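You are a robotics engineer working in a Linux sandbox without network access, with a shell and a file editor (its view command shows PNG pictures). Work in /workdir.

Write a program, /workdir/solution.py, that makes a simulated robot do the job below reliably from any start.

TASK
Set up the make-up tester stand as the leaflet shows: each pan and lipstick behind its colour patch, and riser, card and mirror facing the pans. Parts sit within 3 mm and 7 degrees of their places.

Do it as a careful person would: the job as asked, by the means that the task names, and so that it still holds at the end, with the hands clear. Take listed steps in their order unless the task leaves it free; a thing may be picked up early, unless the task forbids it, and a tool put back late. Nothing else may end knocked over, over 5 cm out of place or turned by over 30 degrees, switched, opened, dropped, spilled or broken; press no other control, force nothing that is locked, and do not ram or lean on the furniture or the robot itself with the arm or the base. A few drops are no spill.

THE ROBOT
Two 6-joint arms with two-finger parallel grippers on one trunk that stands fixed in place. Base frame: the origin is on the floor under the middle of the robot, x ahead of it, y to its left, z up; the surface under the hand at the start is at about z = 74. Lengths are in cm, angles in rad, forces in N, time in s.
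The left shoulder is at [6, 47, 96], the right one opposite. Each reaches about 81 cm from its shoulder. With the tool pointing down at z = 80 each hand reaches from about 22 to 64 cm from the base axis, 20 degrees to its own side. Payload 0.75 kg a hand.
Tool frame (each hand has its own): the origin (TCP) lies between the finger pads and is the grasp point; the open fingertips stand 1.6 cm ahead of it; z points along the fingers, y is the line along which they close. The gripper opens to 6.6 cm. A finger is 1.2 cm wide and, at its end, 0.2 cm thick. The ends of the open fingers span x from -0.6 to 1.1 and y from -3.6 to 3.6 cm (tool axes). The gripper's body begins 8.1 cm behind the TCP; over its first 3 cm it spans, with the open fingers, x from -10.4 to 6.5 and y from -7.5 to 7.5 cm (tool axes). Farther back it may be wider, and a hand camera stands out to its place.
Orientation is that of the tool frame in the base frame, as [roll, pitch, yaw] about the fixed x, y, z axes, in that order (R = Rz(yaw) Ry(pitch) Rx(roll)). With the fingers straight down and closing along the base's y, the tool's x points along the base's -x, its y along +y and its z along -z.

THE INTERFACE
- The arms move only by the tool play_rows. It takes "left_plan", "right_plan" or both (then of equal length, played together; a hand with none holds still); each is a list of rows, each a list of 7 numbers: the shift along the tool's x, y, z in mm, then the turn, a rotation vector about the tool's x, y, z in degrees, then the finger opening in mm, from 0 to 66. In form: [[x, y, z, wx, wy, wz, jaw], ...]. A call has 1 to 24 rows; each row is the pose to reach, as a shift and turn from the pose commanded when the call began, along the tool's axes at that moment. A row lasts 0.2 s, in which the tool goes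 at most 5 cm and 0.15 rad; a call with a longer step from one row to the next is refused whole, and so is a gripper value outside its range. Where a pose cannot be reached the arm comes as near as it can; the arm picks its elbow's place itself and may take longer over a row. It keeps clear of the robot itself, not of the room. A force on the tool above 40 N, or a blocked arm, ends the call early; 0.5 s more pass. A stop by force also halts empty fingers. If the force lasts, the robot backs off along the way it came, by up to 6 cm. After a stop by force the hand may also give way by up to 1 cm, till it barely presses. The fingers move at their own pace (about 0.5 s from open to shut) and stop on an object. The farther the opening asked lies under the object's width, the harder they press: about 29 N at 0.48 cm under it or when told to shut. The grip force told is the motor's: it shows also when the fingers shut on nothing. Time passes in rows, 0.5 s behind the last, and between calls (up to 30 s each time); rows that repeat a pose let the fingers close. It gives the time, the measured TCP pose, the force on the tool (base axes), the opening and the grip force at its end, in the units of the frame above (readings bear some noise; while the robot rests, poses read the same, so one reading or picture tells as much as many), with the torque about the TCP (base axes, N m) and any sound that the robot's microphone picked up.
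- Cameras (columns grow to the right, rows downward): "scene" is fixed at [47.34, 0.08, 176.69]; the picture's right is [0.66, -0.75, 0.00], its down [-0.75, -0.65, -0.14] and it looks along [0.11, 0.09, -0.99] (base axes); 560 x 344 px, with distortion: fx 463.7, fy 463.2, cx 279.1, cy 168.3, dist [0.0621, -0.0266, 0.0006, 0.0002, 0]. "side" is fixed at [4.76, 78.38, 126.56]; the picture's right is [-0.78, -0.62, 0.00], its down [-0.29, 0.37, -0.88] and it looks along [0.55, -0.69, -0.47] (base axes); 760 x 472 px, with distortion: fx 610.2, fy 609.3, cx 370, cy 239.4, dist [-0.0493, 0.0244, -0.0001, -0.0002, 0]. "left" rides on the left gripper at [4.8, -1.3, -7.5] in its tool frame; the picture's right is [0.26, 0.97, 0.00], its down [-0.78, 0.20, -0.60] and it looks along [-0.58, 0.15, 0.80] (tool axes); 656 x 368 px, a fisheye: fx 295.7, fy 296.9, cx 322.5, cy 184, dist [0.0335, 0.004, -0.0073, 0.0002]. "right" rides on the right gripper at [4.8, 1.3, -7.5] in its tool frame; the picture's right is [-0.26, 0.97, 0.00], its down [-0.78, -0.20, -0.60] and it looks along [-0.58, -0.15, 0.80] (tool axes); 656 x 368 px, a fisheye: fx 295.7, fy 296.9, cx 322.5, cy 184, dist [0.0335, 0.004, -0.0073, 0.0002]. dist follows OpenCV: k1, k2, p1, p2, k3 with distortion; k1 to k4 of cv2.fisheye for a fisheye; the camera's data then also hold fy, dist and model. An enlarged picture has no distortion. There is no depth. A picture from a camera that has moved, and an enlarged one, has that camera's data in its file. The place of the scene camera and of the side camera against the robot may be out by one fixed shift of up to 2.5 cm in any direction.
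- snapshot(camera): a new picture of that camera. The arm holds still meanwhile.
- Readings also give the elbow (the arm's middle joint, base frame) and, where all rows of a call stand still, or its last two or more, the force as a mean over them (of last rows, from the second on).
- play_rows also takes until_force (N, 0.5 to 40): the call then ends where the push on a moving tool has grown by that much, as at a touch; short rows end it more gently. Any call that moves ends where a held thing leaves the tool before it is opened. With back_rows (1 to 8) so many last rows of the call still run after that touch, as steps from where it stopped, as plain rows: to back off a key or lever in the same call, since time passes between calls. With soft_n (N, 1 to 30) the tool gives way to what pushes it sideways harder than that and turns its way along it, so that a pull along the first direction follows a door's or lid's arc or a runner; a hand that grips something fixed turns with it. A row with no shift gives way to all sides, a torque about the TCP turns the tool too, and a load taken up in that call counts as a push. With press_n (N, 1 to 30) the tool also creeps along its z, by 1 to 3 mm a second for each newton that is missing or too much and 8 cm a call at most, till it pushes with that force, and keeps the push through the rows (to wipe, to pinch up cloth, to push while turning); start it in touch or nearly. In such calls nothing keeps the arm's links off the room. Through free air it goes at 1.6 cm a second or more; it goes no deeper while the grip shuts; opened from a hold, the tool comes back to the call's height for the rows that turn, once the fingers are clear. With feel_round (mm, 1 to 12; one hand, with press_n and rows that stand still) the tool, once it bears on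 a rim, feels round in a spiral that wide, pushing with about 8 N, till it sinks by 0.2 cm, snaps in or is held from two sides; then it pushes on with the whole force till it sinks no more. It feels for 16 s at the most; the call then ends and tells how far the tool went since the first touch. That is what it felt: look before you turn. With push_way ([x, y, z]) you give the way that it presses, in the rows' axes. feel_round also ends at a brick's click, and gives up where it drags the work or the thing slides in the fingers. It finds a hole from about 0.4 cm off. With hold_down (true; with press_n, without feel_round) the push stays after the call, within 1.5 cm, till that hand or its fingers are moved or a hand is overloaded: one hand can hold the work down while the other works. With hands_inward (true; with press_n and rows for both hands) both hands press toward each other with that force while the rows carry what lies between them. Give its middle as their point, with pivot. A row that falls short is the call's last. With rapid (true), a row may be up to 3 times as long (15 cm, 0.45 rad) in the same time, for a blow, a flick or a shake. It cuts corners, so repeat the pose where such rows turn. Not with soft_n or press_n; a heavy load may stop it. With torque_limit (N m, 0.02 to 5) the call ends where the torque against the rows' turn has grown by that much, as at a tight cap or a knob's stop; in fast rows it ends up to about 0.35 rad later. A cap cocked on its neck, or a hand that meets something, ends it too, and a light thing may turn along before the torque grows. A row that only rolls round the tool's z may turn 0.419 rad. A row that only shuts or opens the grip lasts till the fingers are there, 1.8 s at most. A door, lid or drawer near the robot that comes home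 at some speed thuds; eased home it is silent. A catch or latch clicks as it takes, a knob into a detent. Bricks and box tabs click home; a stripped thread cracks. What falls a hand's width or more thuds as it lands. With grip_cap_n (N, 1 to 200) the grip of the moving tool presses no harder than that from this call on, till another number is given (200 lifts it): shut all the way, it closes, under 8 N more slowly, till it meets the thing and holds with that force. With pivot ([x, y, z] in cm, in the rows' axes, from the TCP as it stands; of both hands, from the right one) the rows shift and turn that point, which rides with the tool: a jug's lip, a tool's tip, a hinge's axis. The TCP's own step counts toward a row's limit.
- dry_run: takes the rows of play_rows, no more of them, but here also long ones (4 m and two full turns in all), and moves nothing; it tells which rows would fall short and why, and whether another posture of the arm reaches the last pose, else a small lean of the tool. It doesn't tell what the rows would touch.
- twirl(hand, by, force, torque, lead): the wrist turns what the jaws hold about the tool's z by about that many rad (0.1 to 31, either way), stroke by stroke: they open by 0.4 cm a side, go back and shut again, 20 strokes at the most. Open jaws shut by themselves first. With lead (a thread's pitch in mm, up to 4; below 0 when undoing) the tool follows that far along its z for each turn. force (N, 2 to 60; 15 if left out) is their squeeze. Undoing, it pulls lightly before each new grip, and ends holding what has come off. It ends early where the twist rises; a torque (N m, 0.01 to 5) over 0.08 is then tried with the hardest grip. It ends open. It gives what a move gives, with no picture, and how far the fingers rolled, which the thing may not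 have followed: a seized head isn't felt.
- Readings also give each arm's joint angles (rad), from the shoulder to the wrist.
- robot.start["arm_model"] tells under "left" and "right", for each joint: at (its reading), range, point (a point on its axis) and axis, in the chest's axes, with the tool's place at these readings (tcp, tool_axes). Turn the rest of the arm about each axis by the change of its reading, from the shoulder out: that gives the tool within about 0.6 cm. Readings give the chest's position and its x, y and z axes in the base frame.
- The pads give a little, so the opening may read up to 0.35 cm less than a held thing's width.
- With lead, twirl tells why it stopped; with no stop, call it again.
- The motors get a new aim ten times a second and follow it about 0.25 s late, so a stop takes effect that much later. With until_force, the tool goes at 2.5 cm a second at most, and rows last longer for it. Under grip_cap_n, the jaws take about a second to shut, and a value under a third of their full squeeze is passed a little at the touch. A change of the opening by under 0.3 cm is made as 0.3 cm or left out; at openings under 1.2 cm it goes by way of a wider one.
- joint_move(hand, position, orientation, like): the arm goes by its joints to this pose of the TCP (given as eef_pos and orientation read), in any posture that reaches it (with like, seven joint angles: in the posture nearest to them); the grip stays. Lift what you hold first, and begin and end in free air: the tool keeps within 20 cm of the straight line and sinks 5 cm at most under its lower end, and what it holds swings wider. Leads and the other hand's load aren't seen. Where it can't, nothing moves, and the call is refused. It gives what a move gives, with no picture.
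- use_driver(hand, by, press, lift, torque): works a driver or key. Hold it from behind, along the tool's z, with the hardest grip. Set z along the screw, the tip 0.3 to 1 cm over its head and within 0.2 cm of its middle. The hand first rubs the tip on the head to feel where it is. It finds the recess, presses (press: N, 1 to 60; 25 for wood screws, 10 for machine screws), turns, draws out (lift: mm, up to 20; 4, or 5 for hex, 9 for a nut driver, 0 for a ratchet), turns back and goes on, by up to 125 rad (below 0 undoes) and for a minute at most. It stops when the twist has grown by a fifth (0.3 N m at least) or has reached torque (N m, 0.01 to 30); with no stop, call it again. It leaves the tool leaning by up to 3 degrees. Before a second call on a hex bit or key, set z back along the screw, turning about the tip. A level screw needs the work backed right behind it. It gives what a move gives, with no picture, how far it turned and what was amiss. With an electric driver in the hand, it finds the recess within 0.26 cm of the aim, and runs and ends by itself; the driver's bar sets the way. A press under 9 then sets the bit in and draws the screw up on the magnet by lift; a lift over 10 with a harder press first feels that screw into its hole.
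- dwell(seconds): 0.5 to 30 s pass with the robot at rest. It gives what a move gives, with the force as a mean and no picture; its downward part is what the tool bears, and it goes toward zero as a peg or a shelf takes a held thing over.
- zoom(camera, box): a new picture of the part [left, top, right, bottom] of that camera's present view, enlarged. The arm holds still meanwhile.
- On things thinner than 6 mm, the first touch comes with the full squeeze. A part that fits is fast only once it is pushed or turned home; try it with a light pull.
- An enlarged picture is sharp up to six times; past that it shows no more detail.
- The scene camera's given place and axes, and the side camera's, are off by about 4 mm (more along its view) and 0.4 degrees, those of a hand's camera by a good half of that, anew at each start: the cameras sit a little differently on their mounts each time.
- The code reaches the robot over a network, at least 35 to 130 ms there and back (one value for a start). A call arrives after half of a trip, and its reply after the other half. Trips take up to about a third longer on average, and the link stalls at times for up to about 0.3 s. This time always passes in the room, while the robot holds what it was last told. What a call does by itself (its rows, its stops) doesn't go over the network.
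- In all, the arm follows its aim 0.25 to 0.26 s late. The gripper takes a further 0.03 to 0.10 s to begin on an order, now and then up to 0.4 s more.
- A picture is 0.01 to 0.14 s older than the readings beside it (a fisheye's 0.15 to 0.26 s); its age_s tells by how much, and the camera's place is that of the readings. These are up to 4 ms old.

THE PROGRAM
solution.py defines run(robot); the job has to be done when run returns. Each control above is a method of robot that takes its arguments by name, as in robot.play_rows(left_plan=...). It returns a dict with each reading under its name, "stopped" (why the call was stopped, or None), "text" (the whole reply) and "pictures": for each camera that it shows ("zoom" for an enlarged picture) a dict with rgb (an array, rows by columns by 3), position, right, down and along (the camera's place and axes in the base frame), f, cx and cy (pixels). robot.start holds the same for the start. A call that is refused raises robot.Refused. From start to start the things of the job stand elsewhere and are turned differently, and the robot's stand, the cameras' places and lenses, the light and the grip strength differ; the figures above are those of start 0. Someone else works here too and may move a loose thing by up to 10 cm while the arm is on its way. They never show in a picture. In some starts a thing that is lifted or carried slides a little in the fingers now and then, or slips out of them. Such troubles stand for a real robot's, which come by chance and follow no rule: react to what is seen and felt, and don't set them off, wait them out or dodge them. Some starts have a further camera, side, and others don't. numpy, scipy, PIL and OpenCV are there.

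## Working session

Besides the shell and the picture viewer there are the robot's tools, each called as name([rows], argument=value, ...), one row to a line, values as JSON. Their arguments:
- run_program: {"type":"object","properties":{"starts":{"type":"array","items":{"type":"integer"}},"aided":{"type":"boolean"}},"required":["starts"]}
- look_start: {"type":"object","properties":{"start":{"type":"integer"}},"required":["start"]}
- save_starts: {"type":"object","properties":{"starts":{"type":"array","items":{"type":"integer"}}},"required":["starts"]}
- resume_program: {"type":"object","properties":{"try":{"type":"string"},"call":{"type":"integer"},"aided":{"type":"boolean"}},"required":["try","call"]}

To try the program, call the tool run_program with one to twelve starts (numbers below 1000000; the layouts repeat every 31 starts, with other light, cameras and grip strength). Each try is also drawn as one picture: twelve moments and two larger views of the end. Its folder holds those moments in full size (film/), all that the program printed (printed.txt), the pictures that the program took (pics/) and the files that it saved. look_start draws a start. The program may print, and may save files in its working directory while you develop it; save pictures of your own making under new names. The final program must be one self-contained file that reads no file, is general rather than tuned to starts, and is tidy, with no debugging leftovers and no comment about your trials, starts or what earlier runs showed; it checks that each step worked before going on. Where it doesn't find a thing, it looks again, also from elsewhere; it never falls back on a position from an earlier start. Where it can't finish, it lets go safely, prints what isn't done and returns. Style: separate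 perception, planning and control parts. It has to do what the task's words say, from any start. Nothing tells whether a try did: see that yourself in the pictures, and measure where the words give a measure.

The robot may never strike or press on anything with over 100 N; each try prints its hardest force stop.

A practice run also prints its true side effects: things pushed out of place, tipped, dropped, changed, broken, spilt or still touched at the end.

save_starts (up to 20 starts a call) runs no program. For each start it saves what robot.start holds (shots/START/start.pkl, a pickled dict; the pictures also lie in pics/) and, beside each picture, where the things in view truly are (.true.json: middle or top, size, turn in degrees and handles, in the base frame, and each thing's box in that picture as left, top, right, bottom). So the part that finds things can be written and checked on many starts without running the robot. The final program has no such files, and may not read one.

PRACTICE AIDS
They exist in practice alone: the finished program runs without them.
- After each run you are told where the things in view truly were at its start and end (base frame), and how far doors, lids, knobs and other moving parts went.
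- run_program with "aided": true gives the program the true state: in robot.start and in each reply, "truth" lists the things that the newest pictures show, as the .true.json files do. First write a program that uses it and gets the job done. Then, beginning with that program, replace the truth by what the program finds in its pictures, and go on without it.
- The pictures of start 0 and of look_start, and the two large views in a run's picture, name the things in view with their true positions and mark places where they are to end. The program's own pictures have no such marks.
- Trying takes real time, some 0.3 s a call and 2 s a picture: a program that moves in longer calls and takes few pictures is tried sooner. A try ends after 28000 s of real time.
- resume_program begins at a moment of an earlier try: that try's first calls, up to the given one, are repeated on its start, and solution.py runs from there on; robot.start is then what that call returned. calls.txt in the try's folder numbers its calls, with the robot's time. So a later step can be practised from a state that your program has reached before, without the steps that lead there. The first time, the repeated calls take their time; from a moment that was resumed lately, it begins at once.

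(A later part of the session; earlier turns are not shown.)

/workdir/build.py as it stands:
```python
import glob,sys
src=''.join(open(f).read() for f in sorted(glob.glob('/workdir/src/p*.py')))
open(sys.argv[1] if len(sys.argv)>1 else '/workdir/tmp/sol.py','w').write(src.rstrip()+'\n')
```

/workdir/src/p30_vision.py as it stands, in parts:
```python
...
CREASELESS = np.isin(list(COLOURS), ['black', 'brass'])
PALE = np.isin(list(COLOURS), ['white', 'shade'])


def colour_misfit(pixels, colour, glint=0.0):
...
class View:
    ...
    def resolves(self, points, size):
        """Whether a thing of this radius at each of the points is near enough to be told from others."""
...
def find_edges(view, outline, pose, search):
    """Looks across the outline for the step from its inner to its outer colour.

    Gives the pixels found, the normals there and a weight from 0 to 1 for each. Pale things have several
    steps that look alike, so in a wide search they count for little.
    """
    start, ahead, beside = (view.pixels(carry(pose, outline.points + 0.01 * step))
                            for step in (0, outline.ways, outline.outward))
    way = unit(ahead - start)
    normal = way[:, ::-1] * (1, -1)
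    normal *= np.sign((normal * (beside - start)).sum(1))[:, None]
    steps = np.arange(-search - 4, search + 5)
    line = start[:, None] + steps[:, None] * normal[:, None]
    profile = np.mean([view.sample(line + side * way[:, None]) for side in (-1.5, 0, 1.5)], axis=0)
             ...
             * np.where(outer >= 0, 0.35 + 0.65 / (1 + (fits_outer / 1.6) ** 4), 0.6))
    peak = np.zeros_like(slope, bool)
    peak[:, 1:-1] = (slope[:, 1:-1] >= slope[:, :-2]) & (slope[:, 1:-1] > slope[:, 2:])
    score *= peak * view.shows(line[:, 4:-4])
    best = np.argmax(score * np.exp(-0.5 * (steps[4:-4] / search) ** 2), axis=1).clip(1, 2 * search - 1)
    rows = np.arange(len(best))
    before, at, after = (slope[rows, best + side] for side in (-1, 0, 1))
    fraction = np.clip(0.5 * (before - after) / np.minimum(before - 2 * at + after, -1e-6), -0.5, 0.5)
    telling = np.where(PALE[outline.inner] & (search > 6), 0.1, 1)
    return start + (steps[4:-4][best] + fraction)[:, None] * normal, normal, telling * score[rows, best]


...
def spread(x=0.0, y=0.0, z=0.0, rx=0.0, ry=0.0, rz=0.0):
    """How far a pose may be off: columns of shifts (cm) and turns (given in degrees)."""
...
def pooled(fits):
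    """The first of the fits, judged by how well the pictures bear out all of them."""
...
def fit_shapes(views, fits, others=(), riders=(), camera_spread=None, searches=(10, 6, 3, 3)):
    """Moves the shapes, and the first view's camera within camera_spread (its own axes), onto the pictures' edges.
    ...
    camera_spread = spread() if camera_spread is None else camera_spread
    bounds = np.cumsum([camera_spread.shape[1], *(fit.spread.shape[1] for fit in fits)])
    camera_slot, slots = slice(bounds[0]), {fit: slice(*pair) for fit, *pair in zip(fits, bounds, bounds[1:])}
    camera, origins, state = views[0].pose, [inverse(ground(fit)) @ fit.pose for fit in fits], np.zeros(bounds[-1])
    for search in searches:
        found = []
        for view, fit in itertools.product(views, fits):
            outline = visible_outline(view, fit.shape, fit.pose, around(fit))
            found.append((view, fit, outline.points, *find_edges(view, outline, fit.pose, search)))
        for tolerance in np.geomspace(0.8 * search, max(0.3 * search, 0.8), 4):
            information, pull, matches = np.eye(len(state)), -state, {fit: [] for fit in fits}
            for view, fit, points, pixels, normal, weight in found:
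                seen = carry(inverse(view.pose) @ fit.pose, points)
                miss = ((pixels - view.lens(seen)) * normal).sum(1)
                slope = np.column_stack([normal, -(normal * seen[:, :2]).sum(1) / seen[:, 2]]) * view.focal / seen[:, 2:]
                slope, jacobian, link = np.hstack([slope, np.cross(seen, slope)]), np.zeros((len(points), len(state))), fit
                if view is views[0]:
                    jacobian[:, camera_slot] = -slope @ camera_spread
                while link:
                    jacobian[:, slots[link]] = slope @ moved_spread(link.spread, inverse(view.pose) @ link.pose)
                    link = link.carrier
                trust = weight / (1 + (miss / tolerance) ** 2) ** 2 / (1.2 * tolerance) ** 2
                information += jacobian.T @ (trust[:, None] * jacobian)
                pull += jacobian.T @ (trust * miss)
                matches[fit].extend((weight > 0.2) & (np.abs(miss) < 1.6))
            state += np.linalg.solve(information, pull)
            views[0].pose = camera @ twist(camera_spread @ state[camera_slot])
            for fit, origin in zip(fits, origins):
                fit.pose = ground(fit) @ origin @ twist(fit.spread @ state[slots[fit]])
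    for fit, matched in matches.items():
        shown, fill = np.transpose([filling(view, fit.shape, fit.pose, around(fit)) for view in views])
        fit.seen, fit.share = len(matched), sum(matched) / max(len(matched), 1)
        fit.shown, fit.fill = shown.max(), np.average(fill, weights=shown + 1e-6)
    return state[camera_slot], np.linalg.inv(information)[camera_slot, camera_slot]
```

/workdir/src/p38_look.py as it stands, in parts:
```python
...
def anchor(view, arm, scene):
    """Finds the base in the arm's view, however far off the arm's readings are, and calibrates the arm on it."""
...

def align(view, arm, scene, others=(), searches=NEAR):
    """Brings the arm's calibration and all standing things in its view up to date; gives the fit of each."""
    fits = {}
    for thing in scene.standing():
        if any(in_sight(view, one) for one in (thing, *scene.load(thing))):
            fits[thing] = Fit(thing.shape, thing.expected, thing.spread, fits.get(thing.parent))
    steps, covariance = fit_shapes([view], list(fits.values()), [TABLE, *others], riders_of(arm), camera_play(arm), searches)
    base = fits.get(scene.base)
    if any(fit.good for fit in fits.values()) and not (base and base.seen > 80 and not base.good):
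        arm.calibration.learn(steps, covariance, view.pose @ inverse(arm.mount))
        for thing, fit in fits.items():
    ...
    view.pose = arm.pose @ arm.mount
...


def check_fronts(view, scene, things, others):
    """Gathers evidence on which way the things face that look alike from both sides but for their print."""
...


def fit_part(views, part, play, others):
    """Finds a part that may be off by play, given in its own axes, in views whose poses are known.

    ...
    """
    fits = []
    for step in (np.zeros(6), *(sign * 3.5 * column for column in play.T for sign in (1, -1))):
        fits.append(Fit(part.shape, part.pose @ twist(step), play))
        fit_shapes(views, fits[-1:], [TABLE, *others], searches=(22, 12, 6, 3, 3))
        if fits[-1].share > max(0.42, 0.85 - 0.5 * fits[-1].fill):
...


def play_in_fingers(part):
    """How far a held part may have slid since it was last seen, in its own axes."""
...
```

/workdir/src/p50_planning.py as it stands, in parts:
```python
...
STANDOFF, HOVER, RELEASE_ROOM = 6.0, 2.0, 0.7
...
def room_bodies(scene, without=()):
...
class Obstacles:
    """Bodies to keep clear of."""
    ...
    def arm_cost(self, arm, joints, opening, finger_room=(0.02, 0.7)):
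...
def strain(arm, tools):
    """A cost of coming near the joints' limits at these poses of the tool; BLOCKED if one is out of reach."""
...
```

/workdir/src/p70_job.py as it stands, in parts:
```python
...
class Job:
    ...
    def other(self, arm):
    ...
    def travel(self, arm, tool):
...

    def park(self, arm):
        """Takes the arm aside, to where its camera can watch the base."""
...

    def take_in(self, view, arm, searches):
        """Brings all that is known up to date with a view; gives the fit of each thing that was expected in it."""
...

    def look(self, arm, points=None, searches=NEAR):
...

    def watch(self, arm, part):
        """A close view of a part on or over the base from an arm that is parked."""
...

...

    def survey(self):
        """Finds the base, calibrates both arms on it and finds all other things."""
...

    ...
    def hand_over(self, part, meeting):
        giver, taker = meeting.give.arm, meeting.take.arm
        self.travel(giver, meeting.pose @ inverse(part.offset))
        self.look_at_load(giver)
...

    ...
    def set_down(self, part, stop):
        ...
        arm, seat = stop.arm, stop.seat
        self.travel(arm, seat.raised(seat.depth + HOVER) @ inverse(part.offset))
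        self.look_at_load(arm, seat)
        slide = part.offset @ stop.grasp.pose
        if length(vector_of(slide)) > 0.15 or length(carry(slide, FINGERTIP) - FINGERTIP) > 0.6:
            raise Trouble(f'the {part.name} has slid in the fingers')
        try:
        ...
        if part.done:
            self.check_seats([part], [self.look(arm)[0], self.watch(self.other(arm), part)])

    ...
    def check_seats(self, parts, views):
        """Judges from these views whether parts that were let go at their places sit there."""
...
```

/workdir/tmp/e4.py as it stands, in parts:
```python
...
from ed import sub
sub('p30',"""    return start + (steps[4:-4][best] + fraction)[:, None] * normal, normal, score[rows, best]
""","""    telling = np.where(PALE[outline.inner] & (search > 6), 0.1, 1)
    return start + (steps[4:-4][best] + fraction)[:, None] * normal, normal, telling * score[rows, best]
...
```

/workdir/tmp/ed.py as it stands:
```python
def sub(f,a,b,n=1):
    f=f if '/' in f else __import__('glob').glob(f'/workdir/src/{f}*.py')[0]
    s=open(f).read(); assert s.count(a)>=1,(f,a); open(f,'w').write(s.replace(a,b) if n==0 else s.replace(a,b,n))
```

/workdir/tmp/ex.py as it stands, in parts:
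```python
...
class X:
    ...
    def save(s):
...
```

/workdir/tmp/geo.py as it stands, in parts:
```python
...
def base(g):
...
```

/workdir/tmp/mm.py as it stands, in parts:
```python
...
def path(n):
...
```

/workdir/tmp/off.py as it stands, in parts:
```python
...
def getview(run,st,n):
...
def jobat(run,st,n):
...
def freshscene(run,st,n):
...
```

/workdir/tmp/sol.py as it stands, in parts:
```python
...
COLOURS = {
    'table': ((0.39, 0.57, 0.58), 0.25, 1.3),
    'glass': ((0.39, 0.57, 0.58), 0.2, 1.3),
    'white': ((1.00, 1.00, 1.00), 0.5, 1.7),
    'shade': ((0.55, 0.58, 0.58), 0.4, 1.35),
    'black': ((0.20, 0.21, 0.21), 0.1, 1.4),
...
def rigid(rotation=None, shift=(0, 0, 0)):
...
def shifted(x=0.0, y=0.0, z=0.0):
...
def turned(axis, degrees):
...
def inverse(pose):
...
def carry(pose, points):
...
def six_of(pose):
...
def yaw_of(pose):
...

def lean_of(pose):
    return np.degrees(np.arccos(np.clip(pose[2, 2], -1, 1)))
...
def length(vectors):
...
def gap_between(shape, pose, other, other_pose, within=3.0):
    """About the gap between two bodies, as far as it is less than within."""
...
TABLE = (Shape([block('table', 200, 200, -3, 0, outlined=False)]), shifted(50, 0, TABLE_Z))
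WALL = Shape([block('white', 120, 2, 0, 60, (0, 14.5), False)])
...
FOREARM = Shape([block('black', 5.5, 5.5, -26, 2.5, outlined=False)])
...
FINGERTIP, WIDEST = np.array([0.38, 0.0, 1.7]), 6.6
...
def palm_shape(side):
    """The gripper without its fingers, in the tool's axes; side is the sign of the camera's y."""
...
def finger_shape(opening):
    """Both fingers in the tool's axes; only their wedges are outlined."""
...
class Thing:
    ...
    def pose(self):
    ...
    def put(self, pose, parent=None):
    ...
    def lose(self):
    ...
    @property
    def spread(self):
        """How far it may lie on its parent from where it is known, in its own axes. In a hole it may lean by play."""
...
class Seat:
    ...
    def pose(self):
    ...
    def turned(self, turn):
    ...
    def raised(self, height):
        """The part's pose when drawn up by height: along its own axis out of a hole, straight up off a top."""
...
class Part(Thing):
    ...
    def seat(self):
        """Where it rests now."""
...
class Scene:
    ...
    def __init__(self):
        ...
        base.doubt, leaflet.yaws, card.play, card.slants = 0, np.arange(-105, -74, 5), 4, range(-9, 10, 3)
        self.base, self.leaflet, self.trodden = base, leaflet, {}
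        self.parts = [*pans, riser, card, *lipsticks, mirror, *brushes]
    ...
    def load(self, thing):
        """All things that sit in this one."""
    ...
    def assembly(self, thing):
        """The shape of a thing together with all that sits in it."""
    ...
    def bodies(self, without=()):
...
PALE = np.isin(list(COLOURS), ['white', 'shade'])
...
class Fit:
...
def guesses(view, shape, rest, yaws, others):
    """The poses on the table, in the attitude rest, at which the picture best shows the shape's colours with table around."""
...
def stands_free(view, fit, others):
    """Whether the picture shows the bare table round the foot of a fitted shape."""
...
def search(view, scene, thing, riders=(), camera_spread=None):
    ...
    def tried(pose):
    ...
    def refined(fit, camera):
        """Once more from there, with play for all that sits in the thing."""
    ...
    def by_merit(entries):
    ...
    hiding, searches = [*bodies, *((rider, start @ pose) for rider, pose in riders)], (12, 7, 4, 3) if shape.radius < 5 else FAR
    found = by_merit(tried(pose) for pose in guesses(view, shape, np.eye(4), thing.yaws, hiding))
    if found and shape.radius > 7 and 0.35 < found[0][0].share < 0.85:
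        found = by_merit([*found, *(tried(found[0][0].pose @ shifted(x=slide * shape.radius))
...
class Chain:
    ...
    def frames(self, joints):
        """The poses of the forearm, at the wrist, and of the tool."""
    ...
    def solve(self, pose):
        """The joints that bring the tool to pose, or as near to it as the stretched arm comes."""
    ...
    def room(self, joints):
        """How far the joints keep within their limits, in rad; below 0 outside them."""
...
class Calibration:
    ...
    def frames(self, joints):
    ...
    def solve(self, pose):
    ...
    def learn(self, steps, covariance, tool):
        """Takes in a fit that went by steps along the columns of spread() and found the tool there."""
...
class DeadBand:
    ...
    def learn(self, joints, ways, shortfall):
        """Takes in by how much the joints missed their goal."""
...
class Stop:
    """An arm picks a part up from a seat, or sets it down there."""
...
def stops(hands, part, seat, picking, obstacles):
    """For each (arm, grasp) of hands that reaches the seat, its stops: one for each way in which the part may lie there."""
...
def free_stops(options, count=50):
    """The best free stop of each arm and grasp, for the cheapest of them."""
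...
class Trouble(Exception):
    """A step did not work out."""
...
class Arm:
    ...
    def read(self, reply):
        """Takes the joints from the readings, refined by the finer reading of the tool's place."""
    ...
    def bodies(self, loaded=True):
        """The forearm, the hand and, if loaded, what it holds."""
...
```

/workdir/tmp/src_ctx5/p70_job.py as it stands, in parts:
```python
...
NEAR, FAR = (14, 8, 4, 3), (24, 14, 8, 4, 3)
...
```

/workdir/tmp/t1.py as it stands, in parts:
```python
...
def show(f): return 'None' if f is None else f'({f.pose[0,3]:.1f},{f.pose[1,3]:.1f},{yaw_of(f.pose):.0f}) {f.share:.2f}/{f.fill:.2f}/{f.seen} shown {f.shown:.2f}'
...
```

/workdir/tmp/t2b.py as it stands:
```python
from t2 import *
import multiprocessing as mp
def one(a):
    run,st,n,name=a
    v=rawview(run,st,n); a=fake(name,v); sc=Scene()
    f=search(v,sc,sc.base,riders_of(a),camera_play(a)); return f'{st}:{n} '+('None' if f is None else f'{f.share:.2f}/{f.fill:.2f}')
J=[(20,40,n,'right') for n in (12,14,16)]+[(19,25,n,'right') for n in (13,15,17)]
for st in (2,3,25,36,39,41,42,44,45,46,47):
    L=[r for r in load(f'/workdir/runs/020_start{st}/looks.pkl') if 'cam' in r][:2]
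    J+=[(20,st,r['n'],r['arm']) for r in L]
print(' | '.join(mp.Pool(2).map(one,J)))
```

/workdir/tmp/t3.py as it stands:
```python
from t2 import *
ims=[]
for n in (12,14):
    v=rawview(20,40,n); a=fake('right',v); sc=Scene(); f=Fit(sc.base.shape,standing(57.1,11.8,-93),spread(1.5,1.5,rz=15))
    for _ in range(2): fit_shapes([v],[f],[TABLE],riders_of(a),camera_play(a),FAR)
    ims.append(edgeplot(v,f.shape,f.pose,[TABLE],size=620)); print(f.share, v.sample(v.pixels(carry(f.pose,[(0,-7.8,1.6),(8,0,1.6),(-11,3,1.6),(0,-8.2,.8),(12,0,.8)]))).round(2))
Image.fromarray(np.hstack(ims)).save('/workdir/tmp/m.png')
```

View /workdir/tmp/m.png

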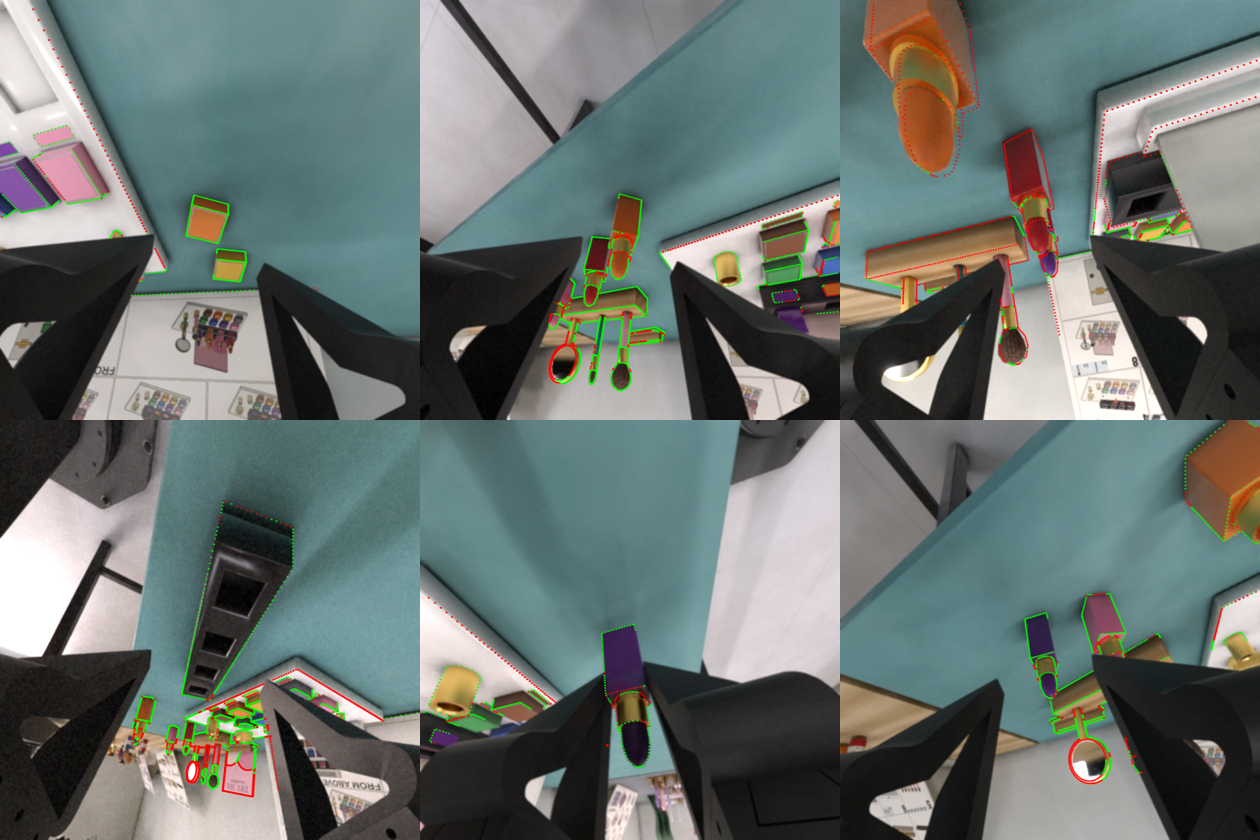

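```bash
cd /workdir; cat > tmp/t4.py <<'EOF'
from off import *
np.set_printoptions(suppress=True,linewidth=150)
d='/workdir/runs/020_start44'
for n in (30,230):
    job=jobat(20,44,n); a=job.arms[1]; c=a.calibration
    print(n,'state',(c.state[:6]*1000).round(0),c.state[6:9].round(2),'sd',(np.sqrt(np.diag(c.covariance))[:6]*1000).round(0),np.sqrt(np.diag(c.covariance))[6:9].round(2),'q',a.joints.round(2))
    print(' tool sd',np.sqrt((c.spread()**2).sum(1)).round(3))
r,v,b=getview(20,44,230); sc=freshscene(20,44,230); p0=v.pose
F=[Fit(sc.assembly(sc.base),sc.base.pose)]
for k in range(3): fit_shapes([v],F,[TABLE],(),spread(.5,.5,.5,1.5,1.5,1.5),(48,30,14,8,4,3)); print(F[0].share,six_of(inverse(p0)@v.pose).round(3))
for st in (2,3,25,36,39,41,42,44,45,46,47):
    job=jobat(20,st,2000); print(st,[(a.calibration.state[:6]*1000).round(0).astype(int).tolist() for a in job.arms])
EOF
cd tmp; python3 t4.py; grep -E "look [0-9]+ r" ../runs/020_start44/log.txt | head -5 | cut -c1-100
```

```text
30 state [ -3.   4.  -1.  20. -12.  48.] [-1.33  1.62  0.23] sd [ 6.  8. 11.  7. 13. 10.] [0.33 0.23 0.46] q [ 0.65  0.04  1.85  0.04  0.85 -0.19]
 tool sd [0.07 0.08 0.09 0.   0.   0.  ]
230 state [ -3.   4.  -1.  20. -12.  48.] [-1.33  1.62  0.23] sd [ 6.  8. 11.  7. 13. 10.] [0.33 0.23 0.46] q [-0.04 -0.31  2.11  0.86  1.22 -1.6 ]
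 tool sd [0.21 0.27 0.25 0.01 0.01 0.01]
0.6144927536231884 [ 0.59 -0.03 -0.03  0.    0.01 -0.  ]
0.6115942028985507 [ 0.6  -0.03 -0.04  0.    0.01 -0.  ]
0.6115942028985507 [ 0.61 -0.03 -0.03  0.    0.01 -0.  ]
2 [[13, -2, 12, -35, 5, -36], [-24, 2, -4, 39, -29, -95]]
3 [[3, 2, -3, -28, -46, 24], [-23, -6, -6, 84, -2, -15]]
25 [[-18, -5, 6, 44, -13, 27], [11, -1, -10, -40, -24, 9]]
36 [[-3, -2, 9, 3, 7, -19], [2, -5, 1, -12, 16, -31]]
39 [[-6, -1, 0, 20, 4, 17], [5, 3, -9, -26, 31, -83]]
41 [[-28, 0, -1, -17, -39, -21], [24, -2, -1, 31, -39, 77]]
42 [[-20, -1, -4, 47, -1, 46], [8, 10, -13, -39, 3, -56]]
44 [[-3, -4, -7, -53, 34, 41], [21, 4, -14, 13, 1, 51]]
45 [[19, 1, 3, -33, -25, 15], [-14, 1, -6, 0, 12, -72]]
46 [[0, 0, 3, 2, 14, 30], [-22, 2, -8, 52, -20, -33]]
47 [[-1, 1, -7, 22, -16, 34], [-11, 1, -3, -4, -11, 35]]
  look 13 r 0.02cm 0.1d base:0.9/0.9/904 greyP:0.2/0.8/156 2.9s
  look 19 r 0.15cm 0.2d base:0.9/0.9/396 3.0s
  look 30 r 0.00cm 0.0d base:0.2/0.7/717 leaflet:0.2/0.7/57 riser:0.2/0.9/64 big brush:0.1/0.8/76 1.
  look 35 r 0.00cm 0.0d base:0.2/0.7/702 leaflet:0.2/0.8/52 orangeP:0.0/0.1/45 redL:0.0/0.1/37 big b
  look 41 r 0.00cm 0.0d base:0.2/0.7/699 leaflet:0.2/0.8/53 riser:0.2/0.9/65 redL:0.0/0.1/36 big bru
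```

```bash
cd /workdir; awk '/^== card/{p=1} /^== purple lip/{p=0} p' runs/020_start42/log.txt | grep -v -E "^  look|^  found [0-9]+  |sunk" | tail -n +27 | cut -c1-110 | head -40; for s in 2 3 36 39 41 45 46 47 25; do echo -n "$s: "; awk '/^== card/{p=1} /^== purple lip/{p=0} p' runs/020_start$s/log.txt | grep -E "sunk|left" | sed 's/   sunk //; s/  */ /g' | awk '{printf "%s; ", $0}' | cut -c1-260; echo; done
```

```text
Trouble: no way was found for the card.
  found 452 card(57.1,30.3,-93) 9.2s
card cost 1.05 [('left', 30, 0.0), ('left', 30, 0.0)] 2 0
  part [463, 464] 0.59/0.75/410 [0.39 0.08 0.41] [ 0.7 -6.   1.9]
Trouble: the card has slid in the fingers.
card cost 0.91 [('left', 24, 0.0), ('left', 24, 0.0)] 2 3
  part [466, 467] 0.60/0.77/430 [-1.02  0.03 -0.15] [ 0.2  0.5 -1.2]
Trouble: the card has slid in the fingers.
card cost 0.93 [('left', 24, 0.0), ('left', 24, 0.0)] 2 3
  part [469, 470] 0.69/0.75/426 [ 0.5  -0.05  0.04] [-0.4 -2.3 -0. ]
  part [474, 475] 0.50/0.73/424 [ 0.27 -0.2  -0.23] [-0.8 -2.4  0.2]
   miss [ 0.46 -0.07  1.21] [-0.7 -2.6  0.1]
  part [480, 481] 0.57/0.74/438 [0.28 0.05 0.19] [ 0.1 -1.  -0. ]
   miss [ 0.2  -0.18  1.31] [-0.3 -0.8 -0.1]
  part [486, 487] 0.56/0.74/431 [-0.26  0.02  0.23] [0.2 1.3 0. ]
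   miss [-0.2   0.18  1.79] [0.5 1.2 0.2]
  part [497, 498] 0.69/0.75/436 [-0.05  0.13 -0.02] [0.7 1.3 0. ]
  part [502, 503] 0.55/0.76/427 [ 0.01 -0.06  0.26] [-0.3 -0.6 -0. ]
   miss [-0.01  0.06  1.88] [-0.1 -0.6 -0.2]
  part [512, 513] 0.57/0.78/424 [ 0.13 -0.    0.1 ] [-0.  -0.3  0. ]
  part [517, 518] 0.55/0.75/439 [ 0.34 -0.06 -0.13] [-0.3 -1.2 -0.1]
   miss [ 0.31 -0.27  1.09] [-0.7 -1.1 -0. ]
  part [523, 524] 0.55/0.75/435 [-0.23  0.03  0.04] [0.2 0.6 0.1]
   miss [-0.18  0.2   1.73] [ 0.4  0.5 -0.1]
  part [529, 530] 0.60/0.76/450 [ 0.37 -0.13 -0.23] [-0.5 -1.5 -0.1]
   miss [ 0.36 -0.09  1.16] [-0.3 -1.5 -0.1]
  part [540, 541] 0.57/0.75/430 [-0.19  0.11  0.14] [0.6 1.5 0. ]
  part [545, 546] 0.56/0.74/431 [ 0.25 -0.02  0.11] [-0.2 -0.8 -0.1]
   miss [ 0.23 -0.21  1.12] [-0.6 -0.7 -0.2]
  part [551, 552] 0.59/0.74/437 [ 0.24 -0.06 -0.06] [-0.2 -1.1  0. ]
   miss [ 0.33 -0.24  1.45] [-0.6 -1.4 -0.1]
  part [557, 558] 0.63/0.73/433 [0.11 0.1  0.12] [0.4 1.3 0.1]
   miss [0.14 0.27 2.06] [0.7 1.2 0. ]
  part [564, 565] 0.63/0.73/272 [-0.41  0.03  0.19] [ 0.2  1.2 -0. ]
   seen [-0.54  0.14  0.2 ] [0.5 1.3 0.1]
  part [568, 569] 0.69/0.73/247 [-0.06  0.01  0.17] [ 0.1  0.3 -0.1]
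   left card [-0.06 -0.    0.17] [ 4.  -0.   0.1] 0.69 0.73
2: card cost 4.84 [('right', 15, 35), ('left', 45, 0.0)] 3 0; [0 0] [-0.01 -0.16 0.39]; [-0.01 -0.1 ] [-0.02 -0.06 0.11];  left card [0.03 0.01 0.22] [ 0.5 0.5 -0.1] 0.63 0.93; 

3: card cost 1.29 [('right', 30, 0.0), ('left', 30, 0.0)] 3 0; card cost 1.25 [('right', 30, 0.0), ('left', 30, 0.0)] 3 0; [0 0] [0.26 0.3 1.72]; [-0.22 -0.27] [ 0.24 -0.16 1.69]; [-0.38 -0.25] [ 0.21 -0.04 1.67]; [-0.14 -0.24] [0.26 0.07 1.68]; [-0.06 -0.09] [0.

36: card cost 4.44 [('right', 30, 28), ('left', 30, 0.0)] 3 0; [0 0] [0.13 0.37 1.33]; [-0.12 -0.33] [-0.1 0.07 1.28]; [-0.09 -0.49] [-0.2 0.05 1.11]; [ 0.22 -0.42] [-0.1 0.02 1.1 ]; [ 0.34 -0.13] [0.18 0.2 1.16]; [ 0.08 -0.08] [0.22 0.24 1.14]; [-0.32 -0.27] [0.0

39: card cost 5.42 [('right', 30, 21), ('left', 45, 0.0)] 3 3; card cost 1.93 [('left', 43, 0.0), ('left', 43, 0.0)] 2 6; [0 0] [-0.25 0.16 0.52]; [-0.15 0.09] [-0.2 0.28 0.3 ];  left card [-0.22 0.17 0.04] [ 4. -0.7 -0. ] 0.54 0.76; 

41: card cost 3.78 [('right', 30, 21), ('left', 45, 0.0)] 3 0; card cost 0.34 [('left', 45, 0.0), ('left', 45, 0.0)] 2 0; [0 0] [0.02 0.05 0.71]; [0.01 0.03] [0.08 0.12 0.15];  left card [-0.02 0.08 0.1 ] [ 1.6 -0.1 -0.2] 0.71 0.96; 

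45: card cost 1.05 [('right', 30, 0.0), ('left', 30, 0.0)] 3 0; [0 0] [-0.13 0.22 0.9 ]; [ 0.11 -0.27] [-0.16 -0.06 0.7 ]; [-0.09 -0.04] [-0.15 0.12 0.03];  left card [-0.07 0.04 0.06] [-0.2 -1. -0.3] 0.81 0.97; 

46: card cost 3.73 [('right', 30, 28), ('left', 30, 0.0)] 3 0; [0 0] [-0.04 -0.05 0.52]; [-0.03 -0.03] [-0.04 0.14 0.05];  left card [-0.04 0.09 0.13] [ 1.8 -0.5 -0.2] 0.69 0.93; 

47: card cost 2.44 [('right', 45, 0.0), ('left', 45, 0.0)] 3 0; [0 0] [-0.1 0.1 0.43]; [-0.06 0.06] [-0.11 0.19 0.08];  left card [0. 0.09 0.14] [-0.3 -1. -0.1] 0.64 0.81; 

25: card cost 2.87 [('right', 60, 0.0), ('left', 0, 0.0)] 3 0; [0 0] [-0.04 0.14 0.5 ]; [-0.02 0.08] [-0.08 0.12 0.04];  left card [ 0.25 0.05 -0.4 ] [0.7 2.5 0. ] 0.79 0.99; 
```

```bash
cd /workdir; cat > tmp/e5.py <<'EOF'
import sys; sys.path.insert(0,'/workdir/tmp')
from ed import sub
# pale edges count little in the share
sub('p30',"found.append((view, fit, outline.points, *find_edges(view, outline, fit.pose, search)))","found.append((view, fit, outline, *find_edges(view, outline, fit.pose, search)))")
sub('p30',"""            for view, fit, points, pixels, normal, weight in found:
                seen = carry(inverse(view.pose) @ fit.pose, points)
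""","""            for view, fit, outline, pixels, normal, weight in found:
                seen = carry(inverse(view.pose) @ fit.pose, outline.points)
""")
sub('p30',"np.zeros((len(points), len(state))), fit","np.zeros((len(seen), len(state))), fit")
sub('p30',"""                trust = weight / (1 +""","""                telling = np.where(PALE[outline.inner], PALE_WORTH, 1)
                trust = weight * telling ** (2 * (search > 6)) / (1 +""")
sub('p30',"matches[fit].extend((weight > 0.2) & (np.abs(miss) < 1.6))","matches[fit].extend(zip(telling * (weight > 0.2) * (np.abs(miss) < 1.6), telling))")
sub('p30',"fit.seen, fit.share = len(matched), sum(matched) / max(len(matched), 1)","fit.seen, fit.share = len(matched), np.divide(*np.sum([(0, 1e-6), *matched], axis=0))")
sub('p30',"""    telling = np.where(PALE[outline.inner] & (search > 6), 0.1, 1)
    return start + (steps[4:-4][best] + fraction)[:, None] * normal, normal, telling * score[rows, best]
""","""    return start + (steps[4:-4][best] + fraction)[:, None] * normal, normal, score[rows, best]
""")
sub('p30',""" for each. Pale things have several
    steps that look alike, so in a wide search they count for little.
""",""" for each.
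""")
sub('p30',"PALE = np.isin(list(COLOURS), ['white', 'shade'])\n","PALE = np.isin(list(COLOURS), ['white', 'shade'])\nPALE_WORTH = 0.3  # the edges of pale things are faint and easily taken for one another\n")
# search: a known pose is tried first
sub('p35',"found = by_merit(tried(pose) for pose in guesses(view, shape, np.eye(4), thing.yaws, hiding))",
 """found = [] if thing.pose is None else [refined(*tried(thing.pose))]
    if not (found and found[0][0].share > 0.7):
        found = by_merit([*found, *(tried(pose) for pose in guesses(view, shape, np.eye(4), thing.yaws, hiding))])""")
sub('p35',"0.35 < found[0][0].share < 0.85:","0.3 < found[0][0].share < 0.8:")
s=open('/workdir/src/p38_look.py').read()
a=s.index("    base = fits.get(scene.base)"); b=s.index("def check_fronts")
s=s[:a]+'''    found = view.pose
    if any(fit.good for fit in fits.values()) and (not bears_on_base(fits, scene) or locked(fits, scene)):
        arm.calibration.learn(steps, covariance, found @ inverse(arm.mount))
    view.pose = arm.pose @ arm.mount
    for thing, fit in fits.items():
        if thing is not scene.base and any(fits[one].good for one in (thing, *scene.load(thing)) if one in fits):
            thing.put(thing.parent.pose @ inverse(fit.carrier.pose) @ fit.pose if thing.parent
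                      else levelled(view.pose @ inverse(found) @ fit.pose, fit.pose), thing.parent)
            thing.doubt = min(thing.doubt, 0.3)
    for thing, fit in fits.items():
        if thing.parent is None and thing is not scene.base and fit.in_view and view.resolves(fit.pose[:3, 3], thing.shape.radius):
            whole = pooled([fits[one] for one in (thing, *scene.load(thing)) if one in fits])
            thing.confirmed |= fit.convincing or whole.convincing
            if fit.gone and not whole.good or not thing.confirmed:
                thing.lose()
    return fits


'''+s[b:]
s=s.replace('''def align(''','''def bears_on_base(fits, scene):
    return scene.base in fits and fits[scene.base].seen > 150


def locked(fits, scene):
    """Whether the base, with all that sits in it, shows where the fits have it."""
    return scene.base in fits and pooled([fit for thing, fit in fits.items() if thing.root is scene.base]).share > 0.48


def align(''')
s=s.replace('''    fits = []
    for step in''','''    fits, searches = [], (40, 22, 12, 6, 3, 3)[part.shape.radius < 8:]
    for step in''').replace("searches=(22, 12, 6, 3, 3))","searches=searches)")
open('/workdir/src/p38_look.py','w').write(s)
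sub('p10','''def lean_of(''','''def levelled(pose, like):
    """The pose like, shifted and turned on the level to where pose is."""
    return shifted(*pose[:2, 3], like[2, 3]) @ turned('z', yaw_of(pose @ inverse(like))) @ rigid(like[:3, :3])


def lean_of(''')
sub('p45','''    def spread(self):''','''    def distrust(self):
        self.covariance = self.covariance + np.diag(np.r_[0.3 * self.LASTING, 2 * self.PASSING] ** 2)

    def spread(self):''')
s=open('/workdir/src/p70_job.py').read()
a=s.index("    def park("); b=s.index("    def take_in(")
s=s[:a]+'''    def park(self, arm, facing=None):
        """Takes the arm aside, to where its camera can watch the base, or the front of a flat part at the pose facing."""
        tool = watching(arm, (31, -40 * arm.chain.side, 108), self.scene.base.place + (0, 0, 4))
        if facing is not None:
            tool = fronting(arm, facing, Obstacles(room_bodies(self.scene) + self.other(arm).bodies()), tool)
        if length(six_of(inverse(arm.pose) @ tool) * (1, 1, 1, 40, 40, 40)) > 4:
            self.travel(arm, tool)

'''+s[b:]
a=s.index("    def watch("); b=s.index("    def survey(")
s=s[:a]+'''    def look_on_base(self, arm, points=None):
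        """A view that is calibrated on the base, as a list; it is empty if the base does not show."""
        for again in (True, False):
            view, fits = self.look(arm, points, NEAR if points is None else (40, *FAR))
            if locked(fits, self.scene):
                return [view]
            if again:
                arm.calibration.distrust()
                anchor(view if points is None else arm.view(), arm, self.scene)
        return []

    def look_twice(self, arm, part):
        """Views of a part on or over the base: from the hand that is at it and, enlarged, from the other one."""
        around = np.array(list(itertools.product((-7, 7), (-7, 7), (-3, 7)))) + part.place
        return self.look_on_base(arm) + self.look_on_base(self.other(arm), around)

    def look_at_load(self, arm, seat=None):
        """Finds the part in the arm's fingers; over a hole, with the other hand's camera too."""
        part = arm.load
        views = self.look_twice(arm, part) if seat and seat.host else [self.look(arm)[0]]
        if not views:
            raise Trouble('the base does not show')
        return fit_part(views, part, play_in_fingers(part), [*self.scene.bodies(), *arm.bodies(loaded=False)])

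'''+s[b:]
open('/workdir/src/p70_job.py','w').write(s)
sub('p70',"self.check_seats([part], [self.look(arm)[0], self.watch(self.other(arm), part)])","self.check_seats([part], self.look_twice(arm, part))")
sub('p70',"""        self.travel(giver, meeting.pose""","""        self.park(taker)
        self.travel(giver, meeting.pose""")
sub('p70',"""        self.travel(arm, seat.raised(seat.depth + HOVER) @ inverse(part.offset))
        self.look_at_load(arm, seat)
""","""        self.travel(arm, seat.raised(seat.depth + HOVER) @ inverse(part.offset))
        if part is self.scene.card:
            self.park(self.other(arm), seat.pose)
        self.look_at_load(arm, seat)
""")
sub('p25',"self.base, self.leaflet, self.trodden = base, leaflet, {}","self.base, self.leaflet, self.card, self.trodden = base, leaflet, card, {}")
s=open('/workdir/src/p50_planning.py').read().rstrip('\n')+'''


def watching(arm, eye, target):
    """The tool's pose with its camera at eye and the target in view."""
    x, y, z = np.subtract(target, eye)
    sight = turned('z', math.degrees(math.atan2(y, x))) @ turned('y', math.degrees(math.atan2(math.hypot(x, y), z)))
    return shifted(*eye) @ sight @ turned('y', 15) @ shifted(*-arm.mount[:3, 3])


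def fronting(arm, pose, obstacles, otherwise):
    """A pose of the tool, well clear of all things, from which its camera sees the front of a part at pose."""
    for aside in (14, 22, 30, 40):
        eye = pose[:3, 3] + (-33, -aside * arm.chain.side, 28)
        tool = watching(arm, eye, pose[:3, 3])
        if carry(inverse(pose), eye)[1] < 0 and strain(arm, [tool]) < 0.5 \\
                and obstacles.arm_cost(arm, arm.calibration.solve(tool), WIDEST, (5, 6)) < 0.1:
            return tool
    return otherwise


'''
open('/workdir/src/p50_planning.py','w').write(s)
EOF
python3 tmp/e5.py; python3 build.py; cd tmp; python3 t2b.py | cut -c1-330; cat pl.py | head -40
```

```text
40:12 None | 40:14 None | 40:16 0.84/0.92 | 25:13 0.66/0.96 | 25:15 0.63/0.96 | 25:17 0.66/0.94 | 2:9 0.88/0.95 | 2:13 0.81/0.92 | 3:9 0.95/0.96 | 3:13 0.88/0.93 | 25:9 0.72/0.94 | 25:15 0.63/0.96 | 36:9 0.93/0.98 | 36:13 0.88/0.93 | 39:9 0.95/0.93 | 39:13 0.83/0.91 | 41:9 0.88/0.95 | 41:13 0.90/0.93 | 42:9 0.91/0.95 | 42:13 0.8
# offline planning of all layouts: python3 tmp/pl.py part-name-filter [layouts]
from off import *
import multiprocessing as mp
F=pickle.load(open('/workdir/tmp/feet.pkl','rb'))
class OA(sol.Arm):
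    def __init__(s,st,name):
        s.name=name; s.chain=Chain(st['arm_model'][name],st['chest position']); s.read(st)
        s.calibration=Calibration(s.chain,s.joints); s.load=s.grasp=None; s.jaw=6.6
        s.mount=inverse(s.chain.tool(s.joints))@camera_pose(st['pictures'][name])
def world(i):
    T=truth(i); S=Scene()
    for t in S.things:
        if t.parent is None and tname(t.name) in T: S.settle(t,tpose(T[tname(t.name)]))
    b=T['big blusher brush']; S.settle(S.things[2],tpose(b)@shifted(5.5,0,0)); bx,by=S.base.pose[:2,3]
    L=[r for r in F[i] if r[0]=='leaflet' and r[3]>0.85]
    S.settle(S.leaflet,L[0][2] if L else standing(66.8 if bx>53.3 else 61.8,by+3,-90))
    f=sorted([r for r in F[i] if r[0]=='foot' and r[3]>0.3],key=lambda r:-r[5])
    p=f[0][2] if f else standing(bx+13,-15,-80)
    S.settle(S.things[3],standing(p[0,3],p[1,3],wrapped(yaw_of(p)+90,180)-90))
    return S
def desc(s):
    g=s.grasp; z=g.pose[:3,2]; tip=carry(g.pose,FINGERTIP)
    return f"{s.arm.name[0]}({tip[0]:.0f},{tip[2]:.0f} t{180-lean_of(g.pose):.0f}{' L%d'%g.lean if g.lean else ''} c{s.cost:.1f})"
def one(i):
    S=world(i); st=pickle.load(open(f'/workdir/shots/{i}/start.pkl','rb')); arms=[OA(st,n) for n in('left','right')]; out=[]
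    for p in S.parts:
        if any(k in p.name for k in sys.argv[1].split(',')):
            for _ in range(2):
                t=time.time(); c,steps=plan(S,p,arms)
                out.append(f"{short(p.name)} {c:.1f} "+(' '.join(desc(s) for s in steps[:2])+(f' M{steps[2].cost:.1f}' if len(steps)>2 else '') if steps else 'NONE')+f' {time.time()-t:.0f}s')
                if not steps or steps[1].seat.host is not None: break
                p.put(steps[1].seat.pose)
        p.put(p.home.pose,p.home.host)
    return f'{i}: '+' | '.join(out)
if __name__=='__main__':
    print('\n'.join(mp.Pool(2).map(one,[int(a) for a in sys.argv[2:]] or range(31),1)))
```

```bash
cd /workdir/tmp; python3 t3.py | grep -v "\["; python3 -c "
from PIL import Image; im=Image.open('/workdir/tmp/m.png'); im.resize((900,450)).save('/workdir/tmp/m.png')"
```

```text
(no output)
```

View /workdir/tmp/m.png

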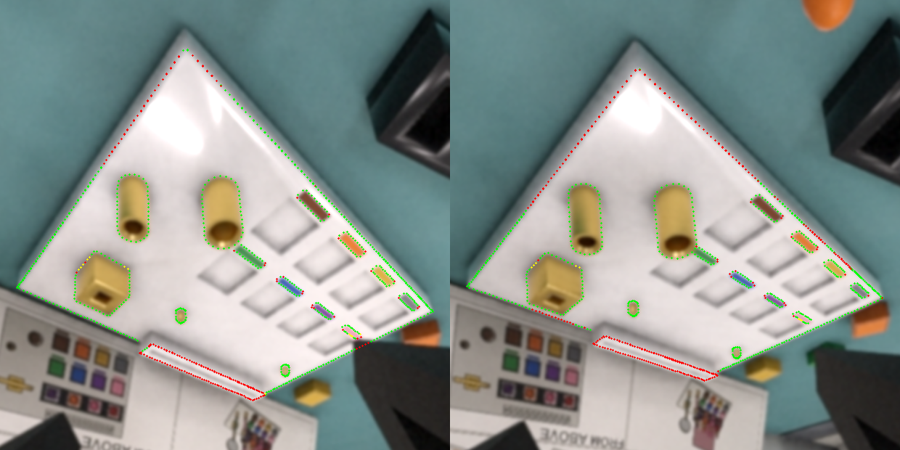

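```bash
cd /workdir; cat > tmp/e6.py <<'EOF'
import sys; sys.path.insert(0,'/workdir/tmp')
from ed import sub
sub('p35',"""        if fit.convincing and fit.in_view and stands_free(view, fit, [TABLE, *hiding]) \\
                and all(gap_between(shape, fit.pose, *body) > -0.4 for body in bodies):
""","""        if fit.convincing and fit.in_view and (thing is scene.base or stands_free(view, fit, [TABLE, *hiding])
                                               and all(gap_between(shape, fit.pose, *body) > -0.4 for body in bodies)):
""")
EOF
python3 tmp/e6.py; python3 build.py; cat > tmp/t5.py <<'EOF'
from off import *
import collections
def rejob(run,st,name):
    "job pickled at the start of a part's install, with a fresh scene"
    n=[int(l.split()[-1]) for l in open(f'/workdir/runs/{run:03d}_start{st}/log.txt') if l.startswith('== '+name)][0]
    job=jobat(run,st,n); sc=freshscene(run,st,n); sc.trodden={k.name:v for k,v in job.scene.trodden.items()}; job.scene=sc
    for a in job.arms: a.load=None
    return job,sc,sc.by[name]
def why(stop):
    for tag,tool,op in zip(('in','up','back'),stop.tools,(stop.opening,stop.grasp.width,stop.opening)):
        f,t=stop.arm.calibration.frames(stop.arm.calibration.solve(tool))
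        for nm,sh,p,least in (('fing',finger_shape(round(op,1)),t,.02),('palm',palm_shape(stop.arm.chain.side),t,.4),('fore',FOREARM,f,1)):
            for b in stop.obstacles.bodies:
                if gap_between(sh,p,*b)<least: return f"{tag}:{nm}:{NM.get(id(b[0]),'room')}"
    return 'ok'
if __name__=='__main__':
  for st,name in ((25,'rose lipstick'),(25,'mirror'),(47,'mirror')):
    job,sc,part=rejob(20,st,name); NM={id(t.shape):t.name for t in sc.things}; NM[id(WALL)]='wall'
    ob=Obstacles(room_bodies(sc,[part])); hands=[(a,g) for a in job.arms for g in part.grasps]
    print(st,name,part.pose[:3,3].round(1),round(yaw_of(part.pose)))
    for tag,seat,pk in (('pick',part.seat,True),('place',part.home,False)):
        S=stops(hands,part,seat,pk,ob); print('  ',tag,dict(collections.Counter(s.arm.name[0]+':'+why(s) for v in S.values() for s in v)))
EOF
cd tmp; python3 t2b.py | cut -c1-60;  python3 t5.py
```

```text
40:12 0.81/0.92 | 40:14 0.74/0.92 | 40:16 0.84/0.92 | 25:13 
25 rose lipstick [ 36.4 -15.2  74. ] 32
   pick {'l:ok': 4, 'r:ok': 55, 'r:in:palm:room': 1, 'r:back:palm:mirror': 4, 'r:back:palm:room': 1, 'r:in:palm:big brush': 4, 'r:in:palm:mirror': 2}
   place {'l:in:fing:card': 45, 'l:in:palm:card': 2, 'r:in:fing:card': 9}
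25 mirror [ 49.5 -20.3  74.4] -90
   pick {'r:in:palm:room': 13, 'r:ok': 62, 'r:in:palm:rose lipstick': 5}
   place {'l:in:palm:room': 6, 'l:ok': 68, 'l:in:fing:card': 3, 'l:back:palm:room': 3, 'l:in:fore:room': 3, 'l:in:palm:card': 1}
47 mirror [ 58.7 -21.7  74.4] -86
   pick {'r:in:palm:room': 8, 'r:ok': 57}
   place {}
```

```bash
cd /workdir/tmp; cat > t6.py <<'EOF'
from t5 import *
np.set_printoptions(suppress=True,linewidth=150,precision=2)
job,sc,part=rejob(20,47,'mirror'); a=job.arms[0]; print(a.chain.limits.T, sc.base.pose[:3,3], part.home.pose[:3,3], a.calibration.state[6:9])
R=[]
for g in part.grasps:
    s=Stop(a,g,part.home,False,None); Q=[a.calibration.solve(t) for t in s.tools]; R.append((min(a.chain.room(q) for q in Q),Q[0],180-lean_of(g.pose)))
for r in sorted(R,key=lambda r:-r[0])[:4]: print(r)
job,sc,part=rejob(20,25,'rose lipstick'); c=sc.by['card']; print(six_of(inverse(c.seated.pose)@c.pose))
job,sc,part=rejob(20,25,'mirror'); ob=Obstacles(room_bodies(sc,[part])); hands=[(a,g) for a in job.arms for g in part.grasps]
P=free_stops(stops(hands,part,part.seat,True,ob)); Q=free_stops(stops(hands,part,part.home,False,ob))
d=lambda s:(round(carry(s.grasp.pose,FINGERTIP)[2]),*s.grasp.pose[:3,2].round(1))
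print(sorted({tuple(map(float,d(s))) for s in P})); print(sorted({tuple(map(float,d(s))) for s in Q}))
EOF
python3 t6.py | cut -c1-900
```

```text
[[-2.93 -1.7   0.5  -2.93  0.15 -2.93]
 [ 2.93  1.1   2.99  2.93  2.08  2.93]] [57.22 10.37 74.  ] [61.08  1.88 75.8 ] [ 0.73 -0.78  0.05]
(np.float64(-0.006143057049275091), array([ 0.9 ,  1.11,  0.87, -1.24,  0.85, -1.52]), np.float64(59.999999999999986))
(np.float64(-0.010548190973495686), array([ 0.89,  1.11,  0.79, -1.09,  0.87,  1.47]), np.float64(56.0))
(np.float64(-0.012864026964785946), array([ 0.91,  1.11,  0.87, -1.31,  0.86,  1.68]), np.float64(63.0))
(np.float64(-0.027259821115029892), array([ 0.9 ,  1.13,  0.86, -1.25,  0.85, -1.5 ]), np.float64(59.999999999999986))
[ 0.04  0.02  0.04  0.07 -0.   -0.  ]
[(4.0, -0.9, 0.0, -0.5), (4.0, -0.9, 0.0, -0.3), (4.0, -0.8, 0.0, -0.7), (4.0, -0.8, 0.0, -0.6), (4.0, -0.7, 0.0, -0.7), (4.0, -0.6, 0.0, -0.8), (4.0, 0.0, 0.6, -0.8), (4.0, 0.0, 0.7, -0.7), (4.0, 0.0, 0.8, -0.7), (4.0, 0.0, 0.8, -0.6), (4.0, 0.0, 0.9, -0.5), (5.0, -1.0, 0.0, -0.2), (5.0, -0.9, 0.0, -0.5), (5.0, -0.9, 0.0, -0.3), (5.0, -0.8, 0.0, -0.7), (5.0, -0.8, 0.0, -0.6), (5.0, -0.7, 0.0, -0.7), (5.0, -0.6, 0.0, -0.8), (5.0, 0.0, 0.6, -0.8), (5.0, 0.0, 0.7, -0.7), (5.0, 0.0, 0.8, -0.7), (5.0, 0.0, 0.8, -0.6), (5.0, 0.0, 0.9, -0.5), (6.0, -1.0, 0.0, -0.2), (6.0, -0.9, 0.0, -0.5), (6.0, -0.9, 0.0, -0.3), (6.0, -0.8, 0.0, -0.7), (6.0, -0.8, 0.0, -0.6), (6.0, -0.7, 0.0, -0.7), (6.0, -0.6, 0.0, -0.8), (6.0, 0.0, 0.6, -0.8), (6.0, 0.0, 0.7, -0.7), (6.0, 0.0, 0.8, -0.7), (6.0, 0.0, 0.8, -0.6), (6.0, 0.0, 0.9, -0.5), (10.0, -1.0, 0.0, -0.3), (10.0, -0.9, 0.0, -0.5), (10.0, -0.7, 0.0, -0.7),
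[(4.0, -1.0, 0.0, -0.2), (4.0, -0.9, 0.0, -0.5), (4.0, -0.9, 0.0, -0.3), (4.0, -0.8, 0.0, -0.7), (4.0, -0.8, 0.0, -0.6), (4.0, -0.7, 0.0, -0.7), (4.0, -0.6, 0.0, -0.8), (4.0, -0.0, -0.9, -0.5), (4.0, -0.0, -0.8, -0.7), (4.0, -0.0, -0.8, -0.6), (4.0, -0.0, -0.7, -0.7), (5.0, -1.0, 0.0, -0.2), (5.0, -1.0, 0.0, -0.1), (5.0, -0.9, 0.0, -0.5), (5.0, -0.9, 0.0, -0.3), (5.0, -0.8, 0.0, -0.7), (5.0, -0.8, 0.0, -0.6), (5.0, -0.7, 0.0, -0.7), (5.0, -0.6, 0.0, -0.8), (5.0, -0.0, -0.9, -0.5), (5.0, -0.0, -0.8, -0.7), (5.0, -0.0, -0.8, -0.6), (5.0, -0.0, -0.7, -0.7), (5.0, -0.0, -0.6, -0.8), (6.0, -1.0, 0.0, -0.2), (6.0, -1.0, 0.0, -0.1), (6.0, -0.9, 0.0, -0.5), (6.0, -0.9, 0.0, -0.3), (6.0, -0.8, 0.0, -0.7), (6.0, -0.8, 0.0, -0.6), (6.0, -0.7, 0.0, -0.7), (6.0, -0.6, 0.0, -0.8), (6.0, -0.0, -0.9, -0.5), (6.0, -0.0, -0.8, -0.7), (6.0, -0.0, -0.8, -0.6), (6.0, -0.0, -0.7, -0.7), (6.0, -0.0, -0.6, -0.8
```

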